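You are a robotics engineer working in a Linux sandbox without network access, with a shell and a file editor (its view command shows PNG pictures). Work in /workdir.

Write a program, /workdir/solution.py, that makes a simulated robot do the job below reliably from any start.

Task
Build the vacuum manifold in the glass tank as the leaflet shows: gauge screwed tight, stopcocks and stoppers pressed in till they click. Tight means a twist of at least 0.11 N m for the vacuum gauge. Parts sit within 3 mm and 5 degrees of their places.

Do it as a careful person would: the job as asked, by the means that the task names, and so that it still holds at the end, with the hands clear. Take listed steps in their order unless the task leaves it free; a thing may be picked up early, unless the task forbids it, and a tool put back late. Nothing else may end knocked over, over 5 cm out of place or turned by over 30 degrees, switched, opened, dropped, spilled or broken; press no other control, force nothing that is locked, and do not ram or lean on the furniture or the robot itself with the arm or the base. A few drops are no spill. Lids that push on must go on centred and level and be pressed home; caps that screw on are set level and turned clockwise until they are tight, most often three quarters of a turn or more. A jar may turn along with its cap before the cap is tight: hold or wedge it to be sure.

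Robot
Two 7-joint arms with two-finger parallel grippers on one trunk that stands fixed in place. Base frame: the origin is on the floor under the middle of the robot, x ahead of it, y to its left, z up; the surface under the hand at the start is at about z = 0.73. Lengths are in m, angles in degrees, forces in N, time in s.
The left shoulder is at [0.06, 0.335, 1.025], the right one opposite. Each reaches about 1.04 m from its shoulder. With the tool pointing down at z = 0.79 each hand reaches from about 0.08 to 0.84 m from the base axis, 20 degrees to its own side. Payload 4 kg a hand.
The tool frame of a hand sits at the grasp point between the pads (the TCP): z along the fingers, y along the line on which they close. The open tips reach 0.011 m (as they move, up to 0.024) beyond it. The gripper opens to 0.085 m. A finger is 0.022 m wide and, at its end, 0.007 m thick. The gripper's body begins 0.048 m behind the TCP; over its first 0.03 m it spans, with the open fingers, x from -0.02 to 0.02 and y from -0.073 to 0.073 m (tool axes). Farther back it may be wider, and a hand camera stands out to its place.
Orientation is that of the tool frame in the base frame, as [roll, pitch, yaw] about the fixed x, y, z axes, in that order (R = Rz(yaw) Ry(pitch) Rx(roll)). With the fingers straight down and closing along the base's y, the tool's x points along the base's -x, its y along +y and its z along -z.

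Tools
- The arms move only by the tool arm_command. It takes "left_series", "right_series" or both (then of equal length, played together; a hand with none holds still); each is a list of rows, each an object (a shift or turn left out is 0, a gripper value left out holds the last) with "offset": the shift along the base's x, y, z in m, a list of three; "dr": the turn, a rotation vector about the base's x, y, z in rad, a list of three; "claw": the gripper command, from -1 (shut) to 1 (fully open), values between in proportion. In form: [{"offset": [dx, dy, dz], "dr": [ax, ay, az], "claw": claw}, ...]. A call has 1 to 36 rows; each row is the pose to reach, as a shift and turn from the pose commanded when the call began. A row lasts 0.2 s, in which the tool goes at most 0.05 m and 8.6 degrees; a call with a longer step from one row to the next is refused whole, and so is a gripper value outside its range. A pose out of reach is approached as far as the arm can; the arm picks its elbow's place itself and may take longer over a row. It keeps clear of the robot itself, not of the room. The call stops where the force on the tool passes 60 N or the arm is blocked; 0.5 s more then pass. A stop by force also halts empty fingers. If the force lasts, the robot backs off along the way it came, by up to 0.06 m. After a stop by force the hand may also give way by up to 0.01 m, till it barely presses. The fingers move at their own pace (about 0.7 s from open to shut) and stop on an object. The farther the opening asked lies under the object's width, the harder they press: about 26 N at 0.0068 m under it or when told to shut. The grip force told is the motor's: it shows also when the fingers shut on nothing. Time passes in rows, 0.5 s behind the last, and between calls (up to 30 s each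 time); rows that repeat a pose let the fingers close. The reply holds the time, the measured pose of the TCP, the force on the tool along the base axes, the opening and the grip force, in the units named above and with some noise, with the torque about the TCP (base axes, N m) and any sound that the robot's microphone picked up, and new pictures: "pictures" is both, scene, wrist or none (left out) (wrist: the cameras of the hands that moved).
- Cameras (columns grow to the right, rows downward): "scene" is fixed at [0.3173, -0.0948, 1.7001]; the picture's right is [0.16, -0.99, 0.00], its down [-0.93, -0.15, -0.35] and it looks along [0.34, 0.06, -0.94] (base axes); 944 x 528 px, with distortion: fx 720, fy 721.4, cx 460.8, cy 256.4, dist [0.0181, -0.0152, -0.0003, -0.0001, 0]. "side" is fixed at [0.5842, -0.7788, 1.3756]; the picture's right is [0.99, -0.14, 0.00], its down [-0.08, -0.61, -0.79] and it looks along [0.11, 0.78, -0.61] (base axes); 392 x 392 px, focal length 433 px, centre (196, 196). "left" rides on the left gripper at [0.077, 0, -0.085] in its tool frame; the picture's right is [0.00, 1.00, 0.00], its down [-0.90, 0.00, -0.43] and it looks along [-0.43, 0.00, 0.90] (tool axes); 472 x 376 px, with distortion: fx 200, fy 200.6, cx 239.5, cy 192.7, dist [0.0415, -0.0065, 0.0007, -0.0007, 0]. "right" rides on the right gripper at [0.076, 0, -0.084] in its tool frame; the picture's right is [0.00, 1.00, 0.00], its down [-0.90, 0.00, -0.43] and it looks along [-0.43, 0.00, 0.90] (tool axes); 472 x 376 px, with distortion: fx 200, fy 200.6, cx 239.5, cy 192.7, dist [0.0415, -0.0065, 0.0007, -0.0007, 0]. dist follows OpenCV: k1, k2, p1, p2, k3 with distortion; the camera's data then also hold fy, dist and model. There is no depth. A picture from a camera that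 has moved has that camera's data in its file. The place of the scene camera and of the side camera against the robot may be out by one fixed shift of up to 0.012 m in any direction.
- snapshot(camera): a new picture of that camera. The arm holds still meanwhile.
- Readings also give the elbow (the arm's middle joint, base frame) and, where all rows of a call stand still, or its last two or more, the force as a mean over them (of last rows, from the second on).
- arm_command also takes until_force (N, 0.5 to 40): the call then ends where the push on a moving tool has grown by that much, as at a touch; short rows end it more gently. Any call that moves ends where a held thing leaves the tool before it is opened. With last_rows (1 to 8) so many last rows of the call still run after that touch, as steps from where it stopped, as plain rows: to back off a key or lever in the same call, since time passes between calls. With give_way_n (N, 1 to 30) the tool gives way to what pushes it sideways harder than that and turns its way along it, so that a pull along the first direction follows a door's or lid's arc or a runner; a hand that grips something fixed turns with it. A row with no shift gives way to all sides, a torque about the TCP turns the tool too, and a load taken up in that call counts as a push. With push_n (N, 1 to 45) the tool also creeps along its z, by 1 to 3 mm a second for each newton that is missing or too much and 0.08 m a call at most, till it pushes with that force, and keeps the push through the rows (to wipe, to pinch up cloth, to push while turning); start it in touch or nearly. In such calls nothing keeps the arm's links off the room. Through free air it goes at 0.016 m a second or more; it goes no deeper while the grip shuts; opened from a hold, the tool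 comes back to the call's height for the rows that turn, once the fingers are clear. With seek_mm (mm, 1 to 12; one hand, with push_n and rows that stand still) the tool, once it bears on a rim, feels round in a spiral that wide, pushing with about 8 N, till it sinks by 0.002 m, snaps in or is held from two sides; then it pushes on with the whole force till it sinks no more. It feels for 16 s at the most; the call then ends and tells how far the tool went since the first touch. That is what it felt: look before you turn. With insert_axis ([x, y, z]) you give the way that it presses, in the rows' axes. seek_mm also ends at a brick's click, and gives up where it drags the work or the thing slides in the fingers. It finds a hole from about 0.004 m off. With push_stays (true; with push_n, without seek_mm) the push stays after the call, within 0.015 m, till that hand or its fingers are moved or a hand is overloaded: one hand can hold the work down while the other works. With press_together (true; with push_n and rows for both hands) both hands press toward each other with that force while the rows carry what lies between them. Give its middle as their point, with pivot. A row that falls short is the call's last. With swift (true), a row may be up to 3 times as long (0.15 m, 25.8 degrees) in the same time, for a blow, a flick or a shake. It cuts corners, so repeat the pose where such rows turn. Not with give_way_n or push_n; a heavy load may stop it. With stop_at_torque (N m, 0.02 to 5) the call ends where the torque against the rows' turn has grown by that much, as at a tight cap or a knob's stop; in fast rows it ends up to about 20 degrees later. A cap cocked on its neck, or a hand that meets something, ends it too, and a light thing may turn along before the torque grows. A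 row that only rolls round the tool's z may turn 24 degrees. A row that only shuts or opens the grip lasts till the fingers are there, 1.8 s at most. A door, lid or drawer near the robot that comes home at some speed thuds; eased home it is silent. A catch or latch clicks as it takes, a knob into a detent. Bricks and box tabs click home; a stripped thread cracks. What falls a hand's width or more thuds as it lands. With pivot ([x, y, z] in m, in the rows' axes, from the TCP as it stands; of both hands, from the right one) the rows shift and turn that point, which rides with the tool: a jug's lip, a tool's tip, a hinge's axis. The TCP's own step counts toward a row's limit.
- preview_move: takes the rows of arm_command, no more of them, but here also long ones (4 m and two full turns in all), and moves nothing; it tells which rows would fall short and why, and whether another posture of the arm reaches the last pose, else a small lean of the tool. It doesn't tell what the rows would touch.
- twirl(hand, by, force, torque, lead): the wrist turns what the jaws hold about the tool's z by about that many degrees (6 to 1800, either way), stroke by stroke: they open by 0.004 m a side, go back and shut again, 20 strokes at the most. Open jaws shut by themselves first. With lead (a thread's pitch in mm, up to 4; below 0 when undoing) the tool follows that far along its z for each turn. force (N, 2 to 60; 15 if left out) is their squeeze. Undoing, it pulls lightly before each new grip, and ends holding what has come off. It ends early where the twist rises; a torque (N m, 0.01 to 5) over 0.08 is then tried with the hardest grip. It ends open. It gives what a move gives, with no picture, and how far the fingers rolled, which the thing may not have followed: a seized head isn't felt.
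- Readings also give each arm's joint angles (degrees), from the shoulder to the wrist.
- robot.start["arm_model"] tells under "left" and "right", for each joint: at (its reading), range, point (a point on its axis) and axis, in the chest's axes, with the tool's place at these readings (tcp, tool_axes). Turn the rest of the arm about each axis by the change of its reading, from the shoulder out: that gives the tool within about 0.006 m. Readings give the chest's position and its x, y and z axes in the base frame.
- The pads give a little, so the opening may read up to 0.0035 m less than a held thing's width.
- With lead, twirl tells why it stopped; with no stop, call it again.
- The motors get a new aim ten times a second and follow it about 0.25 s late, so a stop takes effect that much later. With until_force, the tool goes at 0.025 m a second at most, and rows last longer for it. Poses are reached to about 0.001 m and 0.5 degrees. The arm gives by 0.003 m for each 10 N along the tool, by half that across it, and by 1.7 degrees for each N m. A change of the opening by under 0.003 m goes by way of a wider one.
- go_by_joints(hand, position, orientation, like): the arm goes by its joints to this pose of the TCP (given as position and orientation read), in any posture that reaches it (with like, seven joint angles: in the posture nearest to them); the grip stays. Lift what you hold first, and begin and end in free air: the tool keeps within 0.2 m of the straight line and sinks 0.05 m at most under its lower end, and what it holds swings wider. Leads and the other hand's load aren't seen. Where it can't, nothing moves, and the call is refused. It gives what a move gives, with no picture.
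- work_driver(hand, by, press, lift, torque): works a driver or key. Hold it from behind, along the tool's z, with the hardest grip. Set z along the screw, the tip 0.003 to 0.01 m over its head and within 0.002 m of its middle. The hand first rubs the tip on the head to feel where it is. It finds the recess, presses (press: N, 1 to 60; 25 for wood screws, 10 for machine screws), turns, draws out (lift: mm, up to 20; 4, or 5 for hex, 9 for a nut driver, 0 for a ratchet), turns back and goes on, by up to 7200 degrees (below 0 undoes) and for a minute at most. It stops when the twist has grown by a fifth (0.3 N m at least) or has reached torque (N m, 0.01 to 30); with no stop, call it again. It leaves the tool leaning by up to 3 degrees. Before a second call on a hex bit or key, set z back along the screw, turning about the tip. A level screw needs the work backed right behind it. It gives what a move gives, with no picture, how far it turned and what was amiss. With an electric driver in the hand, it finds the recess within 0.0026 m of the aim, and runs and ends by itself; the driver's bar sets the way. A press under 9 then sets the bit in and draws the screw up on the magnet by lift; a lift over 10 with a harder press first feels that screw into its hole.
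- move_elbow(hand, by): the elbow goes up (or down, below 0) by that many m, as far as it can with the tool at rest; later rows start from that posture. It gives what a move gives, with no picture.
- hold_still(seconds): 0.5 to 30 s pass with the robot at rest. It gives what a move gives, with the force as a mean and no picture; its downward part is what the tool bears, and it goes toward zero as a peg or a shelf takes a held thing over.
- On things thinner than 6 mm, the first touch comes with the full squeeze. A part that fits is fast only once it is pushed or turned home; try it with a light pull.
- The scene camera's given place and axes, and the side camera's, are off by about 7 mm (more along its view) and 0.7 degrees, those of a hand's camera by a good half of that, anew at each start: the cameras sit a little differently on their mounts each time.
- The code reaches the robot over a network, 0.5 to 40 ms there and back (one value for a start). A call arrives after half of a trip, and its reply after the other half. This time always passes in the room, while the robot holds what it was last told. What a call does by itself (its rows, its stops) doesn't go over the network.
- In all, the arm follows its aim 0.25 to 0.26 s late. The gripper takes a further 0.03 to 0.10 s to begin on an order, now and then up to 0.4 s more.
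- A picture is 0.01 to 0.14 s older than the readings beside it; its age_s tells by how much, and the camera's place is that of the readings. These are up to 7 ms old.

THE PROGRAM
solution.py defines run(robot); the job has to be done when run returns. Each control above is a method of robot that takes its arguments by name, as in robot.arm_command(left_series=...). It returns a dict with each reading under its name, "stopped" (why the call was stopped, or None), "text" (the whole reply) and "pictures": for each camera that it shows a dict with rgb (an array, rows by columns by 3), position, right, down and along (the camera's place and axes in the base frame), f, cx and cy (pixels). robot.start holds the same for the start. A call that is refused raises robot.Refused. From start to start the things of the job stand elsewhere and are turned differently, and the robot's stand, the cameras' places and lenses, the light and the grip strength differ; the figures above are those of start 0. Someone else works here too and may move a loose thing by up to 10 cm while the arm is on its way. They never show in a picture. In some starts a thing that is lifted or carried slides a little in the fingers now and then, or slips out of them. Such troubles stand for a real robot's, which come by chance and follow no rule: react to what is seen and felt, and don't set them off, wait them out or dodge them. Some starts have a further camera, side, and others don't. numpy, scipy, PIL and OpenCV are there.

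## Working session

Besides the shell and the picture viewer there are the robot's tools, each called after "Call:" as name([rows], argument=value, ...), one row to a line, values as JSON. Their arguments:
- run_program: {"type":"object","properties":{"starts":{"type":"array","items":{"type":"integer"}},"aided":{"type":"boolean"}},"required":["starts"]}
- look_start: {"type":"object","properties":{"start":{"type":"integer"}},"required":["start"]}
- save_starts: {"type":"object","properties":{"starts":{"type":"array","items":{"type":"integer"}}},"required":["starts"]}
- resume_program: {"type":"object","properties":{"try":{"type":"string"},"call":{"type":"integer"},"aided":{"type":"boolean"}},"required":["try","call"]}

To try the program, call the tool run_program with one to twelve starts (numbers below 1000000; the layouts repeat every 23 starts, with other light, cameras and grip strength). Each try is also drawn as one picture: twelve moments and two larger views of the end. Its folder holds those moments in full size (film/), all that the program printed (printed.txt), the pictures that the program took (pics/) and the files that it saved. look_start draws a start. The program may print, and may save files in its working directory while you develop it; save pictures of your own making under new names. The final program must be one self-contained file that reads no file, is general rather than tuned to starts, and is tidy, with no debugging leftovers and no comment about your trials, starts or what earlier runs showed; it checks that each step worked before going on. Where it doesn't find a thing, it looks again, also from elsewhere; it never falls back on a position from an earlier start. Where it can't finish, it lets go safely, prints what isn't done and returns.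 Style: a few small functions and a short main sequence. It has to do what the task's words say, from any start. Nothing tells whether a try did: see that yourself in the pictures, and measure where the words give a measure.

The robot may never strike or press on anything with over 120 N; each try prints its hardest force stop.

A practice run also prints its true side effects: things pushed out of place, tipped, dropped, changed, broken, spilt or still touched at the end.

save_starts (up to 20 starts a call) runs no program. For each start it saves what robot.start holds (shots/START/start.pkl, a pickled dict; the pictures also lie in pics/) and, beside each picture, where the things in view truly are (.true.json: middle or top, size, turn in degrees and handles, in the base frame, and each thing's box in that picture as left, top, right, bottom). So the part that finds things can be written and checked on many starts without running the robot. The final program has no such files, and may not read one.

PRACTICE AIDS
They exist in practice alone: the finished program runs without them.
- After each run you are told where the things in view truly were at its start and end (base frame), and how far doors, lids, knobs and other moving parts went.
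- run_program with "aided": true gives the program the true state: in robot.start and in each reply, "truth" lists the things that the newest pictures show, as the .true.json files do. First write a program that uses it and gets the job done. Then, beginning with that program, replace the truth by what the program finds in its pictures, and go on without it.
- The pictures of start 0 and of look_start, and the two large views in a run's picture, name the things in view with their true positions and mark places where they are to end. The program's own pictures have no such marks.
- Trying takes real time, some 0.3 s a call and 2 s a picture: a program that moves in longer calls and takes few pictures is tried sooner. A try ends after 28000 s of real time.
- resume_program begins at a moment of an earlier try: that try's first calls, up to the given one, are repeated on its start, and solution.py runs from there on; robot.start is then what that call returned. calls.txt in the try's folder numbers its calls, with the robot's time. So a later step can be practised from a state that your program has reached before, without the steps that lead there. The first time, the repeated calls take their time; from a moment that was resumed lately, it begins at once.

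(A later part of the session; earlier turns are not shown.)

```bash
cd /workdir; cat src/c_view.py src/d_find.py
```

```text
# ---------------------------------------------------------------- pictures

class View:
    """A picture from a hand's camera with the lens's distortion taken out."""

    def __init__(self, hand, picture, tool, opening, mount):
        lens = np.array([[picture['f'], 0, picture['cx'] - 0.5],
                         [0, picture.get('fy', picture['f']), picture['cy'] - 0.5], [0, 0, 1]])
        size = picture['rgb'].shape[1::-1]
        maps = cv2.initUndistortRectifyMap(lens, np.array(picture.get('dist', [0] * 5), float), None, lens, size,
                                           cv2.CV_32FC1)
        self.rgb = cv2.remap(picture['rgb'], *maps, cv2.INTER_CUBIC, borderMode=cv2.BORDER_REPLICATE)
        self.valid = (maps[0] > 1) & (maps[0] < size[0] - 2) & (maps[1] > 1) & (maps[1] < size[1] - 2)
        self.hand, self.lens, self.smooth = hand, lens, cv2.GaussianBlur(np.float32(self.rgb), (0, 0), 0.5)
        axes = Rotation.from_matrix(np.column_stack([picture[k] for k in ('right', 'down', 'along')])).as_matrix()
        self.given = frame(np.array(picture['position']) * 1000, axes)
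        self.remount(mount)
        self.on_hand = inv(tool) @ self.pose
        self.valid &= ~self.fingers(tool, opening)

    def fingers(self, tool, opening):
        """The pixels that the hand itself may cover."""
        tip, half = fingertip(opening), opening / 2
        pad = [(11, half, tip), (11, half + 8, tip), (-11, half, tip), (11, half, tip - 38), (11, half + 14, tip - 25)]
        links = [(12, half + 1, tip - 36), (14, half + 24, tip - 28), (14, 80, -48), (14, 80, -80), (20, 9, -62)]
        palm = [(20, 0, -48), (20, 40, -48), (20, 40, -80), (20, 0, -80)]
        mask = np.zeros(self.valid.shape, np.uint8)
        for corners, side in itertools.product((pad, links, palm), (-1, 1)):
            pixels = self.pixels(apply(tool, np.multiply(corners, [1, side, 1])))
            cv2.fillConvexPoly(mask, cv2.convexHull(np.int32(pixels)), 1)
        return cv2.dilate(mask, np.ones((5, 5))) > 0

    def remount(self, mount):
        self.pose = self.given @ frame(mount[:3], turn(mount[3:]))
        self.eye = self.pose[:3, 3]

    def in_hand(self):
        """The same view in the frame of the tool."""
        view = copy.copy(self)
        view.pose, view.eye = self.on_hand, self.on_hand[:3, 3]
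        return view

    def shows(self, points, things):
        return self.sees(self.pixels(points)) & ~hidden(self.eye, points, things)

    def pixels(self, points, pose=None):
        seen = local(self.pose if pose is None else pose, points) @ self.lens.T
        return seen[..., :2] / np.maximum(seen[..., 2:], 1)

    def bearings(self, pixels):
        return unit(np.c_[pixels, np.ones(len(pixels))] @ inv(self.lens).T)

    def rays(self, pixels):
        return self.bearings(pixels) @ self.pose[:3, :3].T

    def sees(self, pixels):
        column, row = np.moveaxis(np.rint(np.clip(pixels, 0, np.array(self.valid.shape[::-1]) - 1)).astype(int), -1, 0)
        return self.valid[row, column]

    def worth(self, points, distance, pose=None):
        """How well the camera, here or at the given poses, sees each point: 1 from within that distance."""
        far = norm(local(self.pose if pose is None else pose, points))
        return self.sees(self.pixels(points, pose)) * np.minimum(distance / far, 1) ** 3


def sample(image, pixels):
    rows = np.float32(pixels).reshape(len(pixels), -1, 2)
    return cv2.remap(image, rows, None, cv2.INTER_LINEAR).reshape(pixels.shape[:-1] + image.shape[2:])


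def find_edges(view, thing, things, reach):
    """For the thing's visible edge points: the point, the way in space in which a shift of 1 mm moves it by
    the most pixels across its edge, how many pixels off the picture has that edge, and how strong it is."""
    points, along = thing.shape.outline(local(thing.pose, view.eye))
    points, along = apply(thing.pose, points), along @ thing.pose[:3, :3].T
    keep = view.shows(points, [thing] + [t for t in things if t is not thing])
    points, along = points[keep], along[keep]
    if not len(points):
        return np.zeros((0, 8))
    pixels = view.pixels(points)
    across = unit(view.pixels(points + along * 0.1) - pixels)[:, ::-1] * [1, -1]
    gain = np.sum((view.pixels(points[:, None] + np.eye(3) * 0.1) - pixels[:, None]) * across[:, None], -1) * 10
    steps = np.arange(-reach - 1, reach + 1.1, 0.5)
    profile = sample(view.smooth, pixels[:, None] + across[:, None] * steps[:, None])
    slope, steps = norm(profile[:, 2:] - profile[:, :-2]), steps[1:-1]
    before, here, after = slope[:, :-2], slope[:, 1:-1], slope[:, 2:]
    peaks = here * (here >= before) * (here > after)
    best = np.arange(len(points)), np.argmax(peaks * np.exp(-(steps[1:-1] / reach) ** 2), 1)
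    between = (after - before)[best] / np.maximum((2 * here - before - after)[best], 1e-3) / 4
    return np.c_[points, gain, steps[1:-1][best[1]] + np.clip(between, -0.3, 0.3), peaks[best]]


def fit(group, views, things, slack, reaches=(4, 3, 2, 1.5, 1.5), about=None):
    """Move the group as one till its edges lie on those of the pictures. slack: how far it may shift along
    and turn about x, y, z. Returns the share of the edges that the pictures show."""
    about = group[0].middle if about is None else about
    moved, firm = np.zeros(6), 1 / np.square(slack)
    for reach in reaches:
        rows = np.concatenate([find_edges(view, thing, things, reach) for view in views for thing in group])
        if len(rows) < 12:
            return 0
        gain, off, strength = rows[:, 3:6], rows[:, 6], np.minimum(rows[:, 7] / 20, 1)
        slopes, step = np.c_[gain, np.radians(np.cross(rows[:, :3] - about, gain))], np.zeros(6)
        for width in (reach, reach / 2, reach / 3):
            weights = strength ** 2 / (1 + ((off - slopes @ step) / width) ** 2) ** 2
            step = np.linalg.solve(slopes.T * weights @ slopes + np.diag(firm),
                                   slopes.T @ (weights * off) - firm * moved)
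        for thing in group:
            thing.pose = shifted(turned(thing.pose, step[3:], about), step[:3])
        moved, about = moved + step, about + step[:3]
    return np.mean(strength * (np.abs(off - slopes @ step) < 0.8))


def matches(views):
    """Features that two views share: the views' numbers, the two bearings and how exact they are."""
    sift = cv2.SIFT_create(contrastThreshold=0.015, enable_precise_upscale=True)
    found = [sift.detectAndCompute(cv2.cvtColor(v.rgb, cv2.COLOR_RGB2GRAY), np.uint8(v.valid)) for v in views]
    rows = []
    for i, j in itertools.combinations(range(len(views)), 2):
        for best, second in cv2.BFMatcher().knnMatch(found[i][1], found[j][1], k=2):
            if best.distance < 0.75 * second.distance:
                a, b = found[i][0][best.queryIdx], found[j][0][best.trainIdx]
                rows.append((i, j, *views[i].bearings([a.pt])[0], *views[j].bearings([b.pt])[0],
                             norm([1.4, a.size / 4, b.size / 4]) / views[i].lens[0, 0]))
    rows = np.array(rows)
    return rows[:, 0].astype(int), rows[:, 1].astype(int), rows[:, 2:5], rows[:, 5:8], rows[:, 8]


def calibrate(views):
    """How each camera truly sits on its hand, and the places in the room of the features that tell it."""
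    i, j, a, b, blur = matches(views)

    def rays(mounts):
        for view in views:
            view.remount(dict(zip(HANDS, mounts.reshape(2, 6)))[view.hand])
        poses = np.array([view.pose for view in views])
        return (poses[i, :3, 3], poses[j, :3, 3] - poses[i, :3, 3],
                np.einsum('nij,nj->ni', poses[i, :3, :3], a), np.einsum('nij,nj->ni', poses[j, :3, :3], b))

    def misses(mounts):
        _, base, one, two = rays(mounts)
        first, second = np.cross(unit(base), one), np.cross(unit(base), two)
        return np.sum(first * two, 1) / np.sqrt(np.sum(first ** 2 + second ** 2, 1) / 2 + 1e-9) / blur

    mounts, usual = np.zeros(12), np.tile([6, 6, 6, 0.6, 0.6, 0.6], 2)
    for gate in (15, 3, 0.8):
        good = np.abs(misses(mounts)) < gate
        mounts = least_squares(lambda m: np.r_[misses(m)[good], 0.2 * m / usual], mounts, loss='cauchy',
                               f_scale=gate / 4, x_scale=usual).x
    eye, base, one, two = rays(mounts)
    normal = np.cross(one, two)
    far = np.sum(np.cross(base, two) * normal, 1) / np.maximum(norm(normal) ** 2, 1e-9)
    return dict(zip(HANDS, mounts.reshape(2, 6))), (eye + one * far[:, None])[good & (far > 50) & (norm(normal) > 0.15)]


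# ---------------------------------------------------------------- finding things

HUES = {'orange': (5, 7, 0.7), 'yellow': (19, 8, 0.6), 'green': (112, 30, 0.3), 'purple': (-119, 25, 0.3),
        'red': (-24, 14, 0.35), 'blue': (180, 20, 0.55), 'brass': (13, 10, 0.55)}
CLASSES = ('dark', 'white', 'grey', 'navy', *HUES, 'table', 'tube')
CELL = 3


def tones(rgb):
    """Lightness, yellowness and greenness, on a log scale."""
    red, green, blue = np.moveaxis(np.log(rgb + 4), -1, 0)
    return np.stack([(red + green + blue) / 3, red - blue, green - (red + blue) / 2], -1)


def table_tone(samples, guess):
    for _ in range(3):
        alike = (np.abs(samples - guess) < [0.5, 0.07, 0.04]).all(-1)
        guess = np.median(samples[alike], 0) if alike.sum() > 200 else guess
    return guess


def usual_table_tone(views):
    """The table is the yellowest of the large surfaces in front of the robot."""
    ground = lattice(spread(400, 850, 6), spread(-300, 350, 6), [TABLE])
    samples = np.concatenate([tones(sample(v.smooth, v.pixels(ground)[v.sees(v.pixels(ground))])) for v in views])
    return table_tone(samples, np.median(samples[samples[:, 1] > np.percentile(samples[:, 1], 65)], 0))


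def classify(view, usual):
    """For each pixel, how well it suits each of CLASSES."""
    tone = tones(view.smooth)
    light, yellow, green = np.moveaxis(tone - np.float32(table_tone(tone[view.valid][::5], usual)), -1, 0)
    strength, hue = np.hypot(yellow + 0.13, green + 0.04), np.degrees(np.arctan2(green + 0.04, yellow + 0.13))
    plain = ramp(strength, 0.45, 0.3)
    layers = [plain * ramp(np.clip(-1.5 * yellow, 0, 0.3) - light, 0.42, 0.62),
              plain * ramp(light - yellow, 0.25, 0.42),
              plain * ramp(yellow, -0.06, -0.14) * ramp(np.abs(light), 0.5, 0.3),
              ramp(yellow, -0.14, -0.24) * ramp(light, -0.05, -0.2) * ramp(strength, 0.8, 0.6)]
    for middle, width, least in HUES.values():
        layers.append(ramp(strength, least * 0.6, least) * ramp(np.abs((hue - middle + 180) % 360 - 180), width * 1.5, width * 0.7))
    layers.append(ramp(np.abs(yellow - 0.03), 0.13, 0.08) * ramp(np.abs(green), 0.06, 0.04) * ramp(light, -0.7, -0.5))
    layers.append(np.maximum(layers[1], layers[2]))
    view.classes = np.uint8(np.stack(layers, -1) * 255)


def backdrop(view, things):
    """For each pixel, the height at which its ray meets one of the things (infinite on the hand), and its
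    classes of colour, of which those that this thing explains count for little."""
    rows, columns = view.valid.shape
    rays = view.rays(lattice(np.arange(0.5, rows, 2), np.arange(0.5, columns, 2))[:, ::-1])
    far, explained = np.full(len(rays), 1e4), np.zeros((len(rays), len(CLASSES)), np.uint8)
    for thing in things:
        near = np.flatnonzero(norm(np.cross(rays, thing.middle - view.eye)) < thing.shape.radius)
        for solid, hit in zip(thing.shape.opaque, thing.hits(view.eye, rays[near], thing.shape.opaque)):
            first = near[hit < far[near]]
            far[first] = hit[hit < far[near]]
            explained[first] = np.isin(CLASSES, (*CLASSES[:4], 'tube') if thing.kind == 'leaflet' else solid.colour)
        points = local(thing.pose, view.eye + rays[near] * far[near, None])
        for hole in thing.shape.holes:
            explained[near[norm(points - hole[:3]) < hole[3] / 2 + 1], CLASSES.index('dark')] = 1
    heights = np.float32(np.where(far < 1e4, view.eye[2] + rays[:, 2] * far, 0))
    heights, explained = (cv2.resize(cv2.dilate(a.reshape((rows + 1) // 2, (columns + 1) // 2, -1), np.ones((2, 2))),
                                     (columns, rows), interpolation=cv2.INTER_NEAREST) for a in (heights, explained))
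    return np.where(view.valid, heights, 1e4), np.minimum(view.classes, 255 - 165 * explained)


class Search:
    """Looks for things in a set of views, round the given points and among the things known (the leaflet first)."""

    def __init__(self, views, points, known):
        self.views, self.known = views, list(known)
        xs, ys = (np.arange(low - 45, high + 45, CELL) for low, high in zip(points.min(0)[:2], points.max(0)))
        self.ground = lattice(xs, ys, [0]).reshape(len(xs), -1, 3)
        self.note()

    def likely(self, points):
        """Parts are seldom beside the table."""
        return 1 - 0.2 * ramp(np.abs(local(table_frame(self.known[0]), points)[..., 0]), TABLE_HALF + 5, TABLE_HALF + 30)

    def note(self):
        self.backdrops, self.levels = {view: backdrop(view, self.known) for view in self.views}, {}

    def votes(self, z):
        """For each cell at this height, the share of the views that show each class there."""
        if z not in self.levels:
            total = count = 0
            for view, (heights, classes) in self.backdrops.items():
                pixels = np.float32(view.pixels(self.ground + Z * z))
                seen = cv2.remap(np.float32(heights < z + 1), pixels, None, cv2.INTER_NEAREST)
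                total, count = total + cv2.remap(classes, pixels, None, cv2.INTER_NEAREST) * seen[..., None], count + seen
            self.levels[z] = np.float16(total / 255 / np.maximum(count, min(2.5, len(self.views)))[..., None])
        return self.levels[z]

    def best_views(self, point, count):
        return sorted((v for v in self.views if v.shows(point[None], self.known)[0]), key=lambda v: norm(v.eye - point))[:count]

    def likeness(self, kind, poses, views):
        """For each pose: the share of the shape's surface that the views show in its colour, and that area."""
        shape, poses = SHAPES[kind], np.array(poses)
        points = np.einsum('mij,kj->mki', poses[:, :3, :3], shape.patches) + poses[:, None, :3, 3]
        normals = np.einsum('mij,kj->mki', poses[:, :3, :3], shape.patch_normals)
        colours = np.array([CLASSES.index(c) for c in shape.patch_colours])
        weights = np.where(np.isin(shape.patch_colours, ('white', 'grey', 'navy')), normals[..., 2] > 0.3, 1.0)
        weights *= np.where(shape.patch_colours == 'tube', 0.3, np.where(shape.patch_colours == 'red', 3, 1))
        good = area = 0
        for view in views:
            pixels = np.rint(np.clip(view.pixels(points), 0, np.array(view.valid.shape[::-1]) - 1)).astype(int)
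            row, column = pixels[..., 1], pixels[..., 0]
            facing = shape.facing[np.argmax(local(poses, view.eye) @ DIRECTIONS.T, 1)] * weights
            heights, classes = self.backdrops[view]
            facing *= heights[row, column] < points[..., 2] + 1
            good, area = good + np.sum(facing * classes[row, column, colours], 1) / 255, area + facing.sum(1)
        return good / (area + 1), area

    def judge(self, kind, pose, views, reaches=(4, 3, 2, 1.5)):
        """The thing fitted to the views from this pose on, with a score from 0 to 1."""
        thing = Thing(kind, pose)
        edges = fit([thing], views, self.known, slack_of(thing), reaches)
        like = self.likeness(kind, [thing.pose], views)[0][0]; thing.e, thing.l = edges, like
        thing.score = edges * ramp(like, 0.05, 0.55) * (1 - 0.1 * (tilt(pose) > 1)) * self.likely(thing.middle)
        return thing

    def large_candidates(self, kind):
        """Match the outline of the top face, at every turn, with the votes for its colour."""
        solid = SHAPES[kind].solids[0]
        top = solid.middle[2] + solid.half[2]
        votes = np.float32(self.votes(TABLE + top)[..., CLASSES.index(solid.colour)])
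        span = np.arange(-44, 45) * CELL
        best, turns = np.full(votes.shape, -1.0), np.zeros(votes.shape)
        for angle in range(0, 180, 3):
            points = lattice(span, span, [top - 1]) @ turn(Z * angle)
            away = np.min([distance_to(s, points) for s in SHAPES[kind].opaque], 0).reshape(len(span), -1)
            inside, around = away < 0, (away > 1) & (away < 12)
            match = cv2.filter2D(votes, -1, np.float32(inside / inside.sum() - around / around.sum()),
                                 borderType=cv2.BORDER_CONSTANT)
            turns[match > best], best = angle, np.maximum(best, match)
        for cell in summits(best, 15, 0.2, 3):
            place = self.ground[cell] + Z * TABLE
            views = self.best_views(place + Z * top, 8)
            for flip in (0, 180) if kind == 'parts stand' else (0,):
                if views:
                    yield self.judge(kind, frame(place, turn(Z * (turns[cell] + flip))), views, (8, 5, 3, 2, 1.5))

    def blobs(self, colour, width):
        heights = TABLE + np.arange(7, 140, 7)
        votes = np.float32([self.votes(z)[..., CLASSES.index(colour)] for z in heights])
        blur = np.array([0.5, width / CELL / 3.5, width / CELL / 3.5])
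        contrast = ndimage.gaussian_filter(votes, blur) - 0.7 * ndimage.gaussian_filter(votes, blur * [1, 2.5, 2.5])
        cells = summits(contrast * self.likely(self.ground) ** 3, (5, 5, 5), 0.1, 60)
        return [self.ground[cell[1:]] + Z * heights[cell[0]] for cell in cells]

    def guesses(self, kind):
        """Poses in which the part rests with one of its marks on a blob of that colour, blob by blob."""
        resting = np.array(resting_poses(kind))
        for colour, mark, width in MARKS[kind]:
            options = []
            for blob in self.blobs(colour, width):
                poses = shifted(resting, (blob - apply(resting, mark)) * [1, 1, 0] + Z * support(blob, self.known))
                options.append(poses[np.abs(apply(poses, mark)[:, 2] - blob[2]) < 14 + width / 4])
            yield from [poses for poses in options if len(poses)][:20]

    def small_candidates(self, kind):
        groups = [(stand.pose @ pose[None], 4 * (kind != 'tube')) for stand in self.known for pose in homes(stand, kind)]
        for poses, doubt in groups + [(poses, 6) for poses in self.guesses(kind)]:
            views = self.best_views(apply(poses[0], SHAPES[kind].middle * 1.5), 6)
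            order = self.ranked(kind, poses, views) if views else poses[:0]
            for pose in [*order[tilt(order) < 1][:1], *order[tilt(order) > 1][:4]]:
                pose = self.ranked(kind, shifted(pose, lattice(*[spread(-doubt, doubt, 2)] * 2, [0])), views)[0]
                pose = self.ranked(kind, pose @ spins(kind), views)[0]
                if self.likeness(kind, [pose], views)[0][0] > 0.4:
                    thing = self.judge(kind, pose, views, (3, 2, 1.5))
                    yield thing
                    if thing.score > 0.8:
                        break

    def ranked(self, kind, poses, views):
        share, area = self.likeness(kind, poses, views)
        return poses[np.argsort((0.4 - share) * area)]

    def find(self, wanted):
        """The best of the candidates for the wanted kinds (a list with repeats) that leave room for each other."""
        wanted, found = list(wanted), []
        for small in (False, True):
            kinds = [k for k in dict.fromkeys(wanted) if SHAPES[k].small == small]
            candidates = [t for k in kinds for t in (self.small_candidates if small else self.large_candidates)(k)]
            self.all=getattr(self,'all',[])+candidates
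            for thing in sorted(candidates, key=lambda t: -t.score):
                if thing.score > 0.4 and thing.kind in wanted and not any(overlap(thing, t) for t in self.known):
                    wanted.remove(thing.kind)
                    found.append(thing)
                    self.known.append(thing)
            if not small and found:
                self.note()
        return found


def face_front(tank, views):
    """Turn the tank's frame so that -y points to the side with the white lettering."""
    def lettering(side):
        strips = [apply(tank.pose, lattice(spread(-half, half, 2), side * spread(35, 43, 1), [4])) for half in (38, 100)]
        middle, whole = (np.array([tones(sample(v.smooth, v.pixels(strip)))[:, 0] for v in views]) for strip in strips)
        return np.median(middle.mean(1) - np.median(whole, 1))

    views = [view for view in views if view.sees(view.pixels(tank.skin)).mean() > 0.8] or views
    if lettering(1) > lettering(-1):
        tank.pose = tank.pose @ frame(axes=turn(Z * 180))


def summits(values, size, least, count):
    cells = np.argwhere((values == ndimage.maximum_filter(values, size)) & (values > least))
    return sorted(map(tuple, cells), key=lambda cell: -values[cell])[:count]
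```

```bash
cd /workdir; cat src/e_room.py src/f_arm.py src/g_look.py
```

```text
# ---------------------------------------------------------------- what is in the way

LEAFLET = Hull([Solid(False, np.array([0, 177, -3]), np.array([213, 173, 5]), 'white')], [4])
TABLE_HALF = 345
NEVER = 1000


def shown(views, points, colour):
    """How far the views that see each of the points show this class of colour there."""
    seen = np.array([view.sees(view.pixels(points)) for view in views])
    values = np.array([sample(view.classes, view.pixels(points))[:, CLASSES.index(colour)] for view in views])
    return np.sum(values * seen, 0) / np.maximum(seen.sum(0), 1) / 255


def find_leaflet(views, cloud):
    """The leaning plane that holds the most features; its sides are where the table shows again."""
    points = cloud[(cloud[:, 2] > TABLE + 15) & (cloud[:, 2] < TABLE + 400) & (norm(cloud[:, :2]) < 1200)]
    a, b, c = points[np.random.default_rng(0).integers(len(points), size=(3, 600))]
    normals = unit(np.cross(b - a, c - a))
    near = np.abs(np.einsum('kij,kj->ki', points - a[:, None], normals)) < 4
    points = points[near[np.argmax(near.sum(1) * (np.abs(np.abs(normals[:, 2]) - 0.5) < 0.3))]]
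    middle = points.mean(0)
    normal = np.linalg.svd(points - middle, full_matrices=False)[2][2]
    across = unit(np.cross(Z, normal * np.sign(normal[2])))
    up = np.cross(normal * np.sign(normal[2]), across)
    pose = frame(middle - up * (middle[2] - TABLE) / up[2], np.column_stack([across, up, np.cross(across, up)]))
    steps = np.arange(-300, 301)
    table = shown(views, apply(pose, lattice(steps, [12], [0])), 'table')
    beside = np.convolve(table, np.r_[np.ones(25), -np.ones(25), np.zeros(370), -np.ones(25), np.ones(25)], 'same')
    return Thing('leaflet', shifted(pose, across * steps[240 + np.argmax(beside[240:-240])]), LEAFLET)


def table_frame(leaflet):
    """At the middle of the leaflet's foot: x along it, y away from the reader."""
    across = leaflet.pose[:3, 0]
    return frame(leaflet.pose[:3, 3], np.column_stack([across, np.cross(Z, across), Z]))


def table_points(leaflet, step):
    """Points on the table and a little beyond it, but for those under the leaflet."""
    points = lattice(spread(-TABLE_HALF - 50, TABLE_HALF + 50, step), spread(-380, 190, step), [15])
    return apply(table_frame(leaflet), points[(points[:, 1] < -5) | (np.abs(points[:, 0]) > 225)])


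def surroundings(leaflet):
    """Heights for a Relief: the wall behind the table, and that with room for other people's things beside it."""
    cells = lattice(*map(np.arange, Relief.SIZE), [0]) * Relief.STEP + [*Relief.CORNER, 0]
    across, back, _ = local(table_frame(leaflet), cells).T
    out, wall = np.abs(across) - TABLE_HALF, TABLE + 2000 * (back > 205)
    beside = wall + 160 * ramp(out, 20, 60) + 180 * ramp(out, 110, 200) * (cells[:, 0] > 530)
    return wall.reshape(Relief.SIZE), beside.reshape(Relief.SIZE)


class Relief:
    """The height of what stands in each cell of the floor plan, grown sideways by each of MARGINS."""
    MARGINS, CROWDING = (0, 2, 4, 8, 14), np.array([NEVER, 6, 2.5, 1, 0.3, 0])
    STEP, CORNER, SIZE = 2, np.array([0, -800]), (620, 800)

    def __init__(self, things, floor=TABLE):
        heights, points = np.full(self.SIZE, floor, np.float32), np.concatenate([thing.skin for thing in things])
        np.maximum.at(heights.reshape(-1), self.cells(points), np.float32(points[:, 2]))
        discs = [np.uint8(norm(lattice(*[spread(-m, m, self.STEP)] * 2)) < m + 1).reshape(m + 1, -1) for m in self.MARGINS]
        self.layers = np.array([cv2.dilate(heights, disc).reshape(-1) for disc in discs])

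    def cells(self, points):
        row, column = (np.clip(np.int32((points[..., i] - self.CORNER[i]) / self.STEP + 0.5), 0, self.SIZE[i] - 1)
                       for i in (0, 1))
        return row * self.SIZE[1] + column

    def depth(self, points, margin=14):
        """How far the points would have to rise to pass over everything with this margin."""
        return np.max(self.layers[self.MARGINS.index(margin)][self.cells(points)] - points[..., 2], -1)

    def crowding(self, points):
        """What speaks against lowering the points to where they are: the more, the closer they pass to things."""
        cells, heights = self.cells(points), np.float32(points[..., 2])
        return self.CROWDING[sum(np.max(layer[cells] - heights, -1) < -1.5 for layer in self.layers)]

# ---------------------------------------------------------------- moving an arm

UPPER_ARM, FOREARM, WRIST, REACH = 421, 314.5, 310, 718
USUAL_JOINTS = (-10, 10, -10, 105, 0, 65, 0)
DOWN = np.diag([-1, 1, -1])


class Trouble(Exception):
    """A step did not work."""


def attitude(spin, lean):
    """The tool's axes: fingers down, spun about the vertical, then leaning by a level vector of degrees."""
    return turn(np.cross(lean, Z)) @ turn(np.multiply.outer(spin, Z)) @ DOWN


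def paced(poses, step, angle=8):
    """Poses along the way through these, at most a step and an angle apart; the first is left out."""
    shift, turning = gap(poses[:-1], poses[1:])
    times = np.r_[0, np.cumsum(np.maximum(norm(shift) / step, norm(turning) / angle) + 1e-6)]
    ticks = spread(0, times[-1], 1)[1:]
    return frame(np.transpose([np.interp(ticks, times, poses[:, i, 3]) for i in range(3)]),
                 Slerp(times, Rotation.from_matrix(poses[:, :3, :3]))(ticks).as_matrix())


class Arm:
    def __init__(self, robot, hand):
        self.robot, self.hand, self.side = robot, hand, HANDS[hand]
        self.shoulder = np.array(robot.start['chest position']) * 1000 + [60, 335 * self.side, 0]
        self.mount, self.load, self.hold, self.parked, self.sounds = np.zeros(6), None, None, False, []
        self.read(robot.start)

    def read(self, reply):
        """Take in a reply. The load, if there is one, moves with the hand, as hold tells."""
        place, angles, opening, self.force, self.torque, self.joints = (
            np.array(reply[f'{self.hand}_{name}'])
            for name in ('position', 'orientation', 'grip_width', 'ft_force', 'wrist_torque', 'joint angles'))
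        self.pose = frame(place * 1000, Rotation.from_euler('xyz', angles, degrees=True).as_matrix())
        self.opening, self.stopped = opening * 1000, reply['stopped']
        self.sounds += re.findall(r'snap|pop', ' '.join(re.findall(r'heard:.*', reply['text'])))
        if self.load:
            self.load.pose = self.pose @ self.hold

    def picture(self):
        return self.hand, self.robot.snapshot(camera=self.hand)['pictures'][self.hand], self.pose, self.opening

    def body(self):
        return Thing('hand', self.pose, hand_shape(round(self.opening)))

    def outline(self):
        """Points on the hand and its load, in the tool's frame."""
        skin = hand_shape(round(self.opening)).skin
        return np.r_[skin, apply(self.hold, self.load.shape.skin[::3])] if self.load else skin

    def posture(self, poses, about=160):
        """The way from shoulder to wrist, the lean, and the twist of the wrist away from the arm's bearing."""
        span = poses[..., :3, 3] - WRIST * poses[..., :3, 2] - self.shoulder
        lean = unit(poses[..., :3, 2] * [1, 1, 0]) * (180 - tilt(poses))[..., None]
        spin = np.degrees(np.arctan2(-poses[..., 1, 0] - poses[..., 0, 1], poses[..., 1, 1] - poses[..., 0, 0]))
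        return span, lean, (self.side * (spin - bearing(span)) - about + 180) % 360 + about - 180

    def stance(self, place, lean, twist):
        span = place - WRIST * attitude(0, lean)[..., 2] - self.shoulder
        return frame(place, attitude(bearing(span) + self.side * twist, lean))

    def strain(self, poses):
        """How near the poses are to the arm's limits: 0 is easy, beyond 1 is out of reach."""
        span, _, twist = self.posture(poses)
        far, along = norm(span), poses[..., :3, 2]
        slope = np.arcsin(span[..., 2] / far) - np.arccos(np.clip(
            (far ** 2 + FOREARM ** 2 - UPPER_ARM ** 2) / (2 * far * FOREARM), -1, 1))
        bend = np.degrees(slope - np.arctan2(along[..., 2], np.sum(along * heading(bearing(span)), -1)))
        return np.max([0 * far, 1 + (far - REACH) / 60, (400 - far) / 80, (bend - 97) / 13, (30 - bend) / 20,
                       (np.abs(twist - 160) - 125) / 25, (-self.side * span[..., 1] - 400) / 130], 0)

    def drawn_in(self, poses, least):
        """The poses moved toward the shoulder by so much, or by more where they are out of reach."""
        span = self.posture(poses)[0]
        excess = norm(span[:, :2]) - np.sqrt(np.maximum(REACH ** 2 - span[:, 2] ** 2, 300 ** 2))
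        return shifted(poses, -heading(bearing(span)) * np.maximum(excess, least)[:, None])

    def shaft(self, pose, start, end):
        """Poses straight above this one from one height to another, drawn in where they are out of reach."""
        return self.drawn_in(shifted(pose, np.outer(spread(start, end, 15), Z)), 0)

    def route(self, goal, relief, start=None):
        """Poses that lead the hand and its load up, over all that is in the way, and down to the goal."""
        ends, outline = np.array([self.pose if start is None else start, goal]), self.outline()
        about = np.clip(165 - self.joints[6], 90, 250) if start is None else 160
        span, lean, twist = self.posture(ends, np.array([about, 160]))
        spin = bearing(span) + self.side * twist
        effort = max(norm(gap(*ends)[0]) / 15, (np.ptp(spin) + norm(lean[1] - lean[0])) / 6, 1)
        shares = np.c_[spread(1, 0, 1 / effort), spread(0, 1, 1 / effort)]
        poses = frame(shares @ ends[:, :3, 3], attitude(shares @ spin, shares @ lean))
        for _ in range(15):
            rise = np.maximum(relief.depth(apply(poses, outline)) + 15, 0)
            heights = poses[:, 2, 3] + ndimage.maximum_filter1d(rise * (rise < 380), 3)
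            poses[:, 2, 3] = np.minimum(np.maximum.accumulate(heights), np.maximum.accumulate(heights[::-1])[::-1])
            poses = self.drawn_in(poses, 15 * ndimage.maximum_filter1d(rise >= 380, 5))
            if rise.max() < 1:
                break
        up, down = poses[[0, -1], 2, 3] - ends[:, 2, 3]
        return np.concatenate([self.shaft(ends[0], 0, up)[1:], poses, self.shaft(goal, down, 0)[:-1], [goal]])

    def rows(self, poses):
        return [{'offset': list(shift / 1000), 'dr': list(np.radians(turning))}
                for shift, turning in zip(*gap(self.pose, np.array(poses)))]

    def manages(self, poses):
        """Whether the arm can go through these poses from where it is."""
        some = poses[np.unique(np.int_(np.linspace(0, len(poses) - 1, 36)))]
        try:
            return 'every row is in reach' in self.robot.preview_move(**{f'{self.hand}_series': self.rows(some)})['text']
        except self.robot.Refused:
            return False

    def command(self, poses, opening=None, **options):
        rows = self.rows(poses)
        if opening is not None:
            rows[0]['claw'] = opening / 42.5 - 1
        self.parked = False
        self.read(self.robot.arm_command(**{f'{self.hand}_series': rows}, **options))

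    def follow(self, poses, step=40, opening=None, **options):
        """Go through the poses; returns whether something stopped the hand."""
        rows = paced(np.array([self.pose, *poses]), step)
        for part in np.array_split(np.r_[rows, rows[-1:]], len(rows) // 35 + 1):
            self.command([*paced(np.array([self.pose, part[0]]), 48, 8.5), *part[1:]], opening, **options)
            if self.stopped:
                return True
        return False

    def go(self, poses, step=40, opening=None, **options):
        if self.follow(poses, step, opening, **options):
            raise Trouble(f'the {self.hand} hand was stopped on its way')

    def rise(self, height, step=12):
        self.go(self.shaft(self.pose, 0, height)[1:], step)

    def tidy_posture(self):
        """Bring elbow and wrist back to their usual posture, with the hand where it is."""
        if np.abs(self.joints - USUAL_JOINTS)[2:6].max() > 60:
            angles = Rotation.from_matrix(self.pose[:3, :3]).as_euler('xyz', degrees=True)
            with contextlib.suppress(self.robot.Refused):
                self.read(self.robot.go_by_joints(hand=self.hand, position=list(self.pose[:3, 3] / 1000),
                                                  orientation=list(angles), like=[*USUAL_JOINTS[:6], self.joints[6]]))

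    def settle(self, pose, within=0.6, tries=3):
        """Take out the error that a move has left."""
        for _ in range(tries):
            shift, turning = gap(self.pose, pose)
            if norm(shift[:2]) < within and abs(shift[2]) < 1.5 and norm(turning) < 0.5:
                break
            self.go([pose], 10)

    def grip(self, opening):
        self.command([self.pose], opening)

# ---------------------------------------------------------------- looking round

OUTLOOKS = [((480, 230, 950), (0, 0, 0), 30), ((560, 40, 930), (20, 0, 0), 45), ((590, 100, 945), (22, -12, 0), 120),
            ((610, 50, 945), (36, 0, 0), 215), ((520, 130, 930), (10, 0, 0), 215), ((560, 100, 940), (20, 15, 0), 290)]
PARTS = ['tank', 'rack', 'gasket', 'cover', 'tube stand', 'parts stand', 'gauge', *CARTRIDGES,
         *['tube', 'stopcock', 'stopper'] * 4]
OVERHEAD = TABLE + 85


class Bench:
    """The two arms, and what is known of the table in front of them. built: the tank and what is fitted to it."""

    def __init__(self, robot):
        self.arms = [Arm(robot, hand) for hand in HANDS]
        self.things, self.built, self.views, self.tones, self.wall, self.beside = [], [], [], {}, TABLE, TABLE

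    def the(self, kind):
        return next((thing for thing in self.things if thing.kind == kind), None)

    def loose(self):
        return [thing for thing in self.things[1:] if thing not in self.built + [arm.load for arm in self.arms]]

    def missing(self):
        return list((Counter(PARTS) - Counter(thing.kind for thing in self.things)).elements())

    def relief(self, arm, floor=OVERHEAD):
        """What this arm has to pass over, with room for unknown things up to the floor."""
        others = [other.body() for other in self.arms if other is not arm]
        return Relief([thing for thing in self.things + others if thing is not arm.load], np.maximum(self.beside, floor))

    def travel(self, arm, goal, opening=None):
        """Take the hand to the goal; the other hand makes way."""
        self.park(*[other for other in self.arms if other is not arm])
        arm.go(arm.route(goal, self.relief(arm)), opening=opening)

    def park(self, arm):
        if not arm.parked:
            goal = arm.stance(np.array([330, 460 * arm.side, 1010]), 0 * Z, np.clip(165 - arm.joints[6], 60, 200))
            arm.follow(arm.route(goal, self.relief(arm)))
            if not arm.load:
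                arm.tidy_posture()
            arm.parked = True

    def view(self, arm):
        view = View(*arm.picture(), arm.mount)
        classify(view, self.tones[arm.hand])
        return view

    def first_look(self):
        """Look at the table from a few fixed, high poses; that tells how the cameras sit and where the leaflet is."""
        pictures = []
        for arm in self.arms:
            for place, lean, twist in OUTLOOKS:
                mirror = np.array([1, arm.side, 1])
                self.travel(arm, arm.stance(place * mirror, lean * mirror, twist))
                pictures.append(arm.picture())
        mounts, cloud = calibrate([View(*picture, np.zeros(6)) for picture in pictures])
        self.views = [View(*picture, mounts[picture[0]]) for picture in pictures]
        for arm in self.arms:
            views = [view for view in self.views if view.hand == arm.hand]
            arm.mount, arm.camera, self.tones[arm.hand] = mounts[arm.hand], views[0], usual_table_tone(views)
        for view in self.views:
            classify(view, self.tones[view.hand])
        self.things = [find_leaflet(self.views, cloud)]
        self.wall, self.beside = surroundings(self.the('leaflet'))

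    def viewpoints(self, arm, aims, distance, relief):
        """Poses of the hand, clear of everything, from which its camera has one of the aims in the middle."""
        leans = np.r_[[(0, 0)], lattice((22, 45), (-70, -35, 0, 35, 70))]
        aim, lean, twist = lattice(range(len(aims)), range(len(leans)), (30, 80, 130, 180, 230, 290)).T
        lean = heading(bearing(aims[aim] - arm.shoulder) + leans[lean, 1]) * leans[lean, :1]
        sight = apply(arm.camera.on_hand, np.array([0, -0.2, 0.98]) * distance)
        poses = arm.stance(aims[aim], lean, twist) @ frame(-sight)
        rise = relief.depth(apply(poses, arm.outline()[::2])) + 15
        poses = shifted(poses, Z * np.maximum(rise, 0)[:, None])
        return poses[(arm.strain(poses) < 1) & (rise < 120)]

    def next_view(self, arms, points, need, earlier, distance, floor):
        """The arm and the pose whose view best adds to what the earlier ones show of the points."""
        some = np.random.default_rng(len(earlier)).choice(len(points), 10, p=need ** 2 / np.sum(need ** 2))
        aims = np.r_[[need @ points / need.sum()], points[some] if np.ptp(points, axis=0).max() > distance else points[:0]]
        eyes, options = np.array([view.eye for view in earlier] + [1e4 * Z]), []
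        for arm in arms:
            poses = self.viewpoints(arm, aims, distance, self.relief(arm, floor))
            cameras = poses @ arm.camera.on_hand
            fresh = ramp(norm(cameras[:, None, :3, 3] - eyes).min(1), 0, distance / 2)
            shift, turning = gap(arm.pose, poses) if len(poses) else (poses[:, 0], poses[:, 0])
            ease = 1 / (1 + norm(shift) / 2000 + norm(turning) / 700 + arm.strain(poses) / 10 + arm.parked / 4)
            gains = np.minimum(arm.camera.worth(points, distance, cameras) * fresh[:, None], need) * ease[:, None]
            blocks = self.things + [other.body() for other in self.arms if other is not arm and not other.parked]
            options += [(gains[i, ~hidden(cameras[i, :3, 3], points, blocks)].sum(), arm, poses[i])
                        for i in np.argsort(-gains.sum(1))[:30]]
        for gain, arm, pose in sorted(options, key=lambda option: -option[0])[:8]:
            if gain > 0.02 * len(points) and arm.manages(arm.route(pose, self.relief(arm))):
                return arm, pose
        return None, None

    def look_over(self, points, want, distance, floor, views=()):
        """Add views, from about this distance, till each point has been seen from as many sides as wanted."""
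        views, arms = list(views), [arm for arm in self.arms if not arm.load]
        for _ in range(24):
            seen = sum(view.worth(points, distance) * ~hidden(view.eye, points, self.things) for view in views)
            need = np.clip(want - seen + np.zeros(len(points)), 0, 1)
            arm, pose = self.next_view(arms, points, need, views, distance, floor) if need.mean() > 0.03 else (None, None)
            if not arm:
                break
            self.travel(arm, pose)
            views.append(self.view(arm))
        return views

    def search(self, points, doubted=(), want=2, distance=180, views=()):
        """Look over the points afresh and find there the doubted things and whatever else is missing."""
        views = self.look_over(points, want, distance, OVERHEAD + 35 * bool(views), views)
        tank, riders = self.the('tank'), self.built[1:] * (self.the('tank') in doubted)
        self.things = [thing for thing in self.things if thing not in (*doubted, *riders)]
        self.things += Search(views, points, self.things).find(self.missing())
        if self.the('tank') not in (None, tank):
            face_front(self.the('tank'), views)
            self.move_built(self.the('tank'))

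    def move_built(self, tank):
        """Take on the tank's new place for all that has been built in it."""
        change = tank.pose @ inv((self.built or [tank])[0].pose)
        for thing in self.built:
            thing.pose = change @ thing.pose
        self.built = self.built or [tank]
        self.things = [thing for thing in self.things if thing not in (tank, *self.built)] + self.built

    def inspect(self, thing):
        """Look at a thing from nearby and settle anew what it is and how it lies."""
        self.search(thing.skin[::len(thing.skin) // 40] + Z, [thing], 1.3 if thing.shape.small else 0.8)

    def look_for(self, doubted):
        """Find things that are no longer where they were, and any other that is missing."""
        for thing in doubted:
            if thing in self.things:
                around = thing.middle * [1, 1, 0] + lattice(spread(-110, 110, 20), spread(-110, 110, 20), [TABLE + 20])
                self.search(around, [t for t in doubted if norm(t.middle - thing.middle) < 60], 1.7, 220)
        for distance in (260, 190):
            if self.missing():
                self.search(table_points(self.things[0], 30), [t for t in self.loose() if t.score < 0.5], 2, distance)

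    def survey(self):
        self.first_look()
        self.search(table_points(self.things[0], 30), (), 3, 300, self.views)
        for thing in self.loose():
            if thing.kind != 'tube' and (thing.score < 0.6 or tilt(thing.pose) > 3):
                self.inspect(thing)
        self.look_for([])

    def check(self, arm, focus):
        """Take a picture, refit the load and the thing in focus to it, and see that the things round it are
        still there. If one has been moved, find it again and raise Trouble."""
        view, doubted = self.view(arm), []
        if arm.load:
            held = Thing(arm.load.kind, arm.hold)
            held.score = fit([held], [view.in_hand()], [], (2, 1.5, 2, 0.2, 2, 1 + 9 * held.shape.small), (6, 4, 3, 2, 1.5))
            log('   hold', held.kind, round(held.score, 2), *gap(arm.hold, held.pose), 'anchor', apply(held.pose, Z * GRIPS[held.kind].high))
            if held.score > 0.3:
                arm.hold, arm.load.pose = held.pose, arm.pose @ held.pose
        for group in [self.built] + [[thing] for thing in self.loose()]:
            near = [t for t in group if norm(t.middle - focus.middle) < 110 + t.shape.radius]
            fitted = [copy.copy(t) for t in near if self.in_sight(view, t) and (t.kind != 'tube' or t is focus)]
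            if fitted:
                others = [t for t in self.things if t not in near] + [t for t in near if not self.in_sight(view, t)]
                score = fit(fitted, [view], others + fitted, slack_of(group[0]), (6, 4, 3, 2, 1.5))
                before = next(t for t in near if self.in_sight(view, t) and (t.kind != 'tube' or t is focus))
                change = fitted[0].pose @ inv(before.pose)
                log('   seen', '*' * (focus in group), [t.kind for t in fitted][:3], round(score, 2), 'was', round(group[0].score, 2), *gap(before.pose, fitted[0].pose))
                if score < (0.35 if focus in group else 0.2):
                    doubted.append(group[0])
                elif focus in group:
                    for thing in group:
                        thing.pose = change @ thing.pose
        if doubted:
            self.look_for(doubted)
            raise Trouble(f'the {doubted[0].kind} was not where it had been')
        return view

    def in_sight(self, view, thing):
        edges = apply(thing.pose, thing.shape.edges[::3, 0])
        return view.shows(edges, [t for t in self.things if t is not thing]).mean() > 0.4
```

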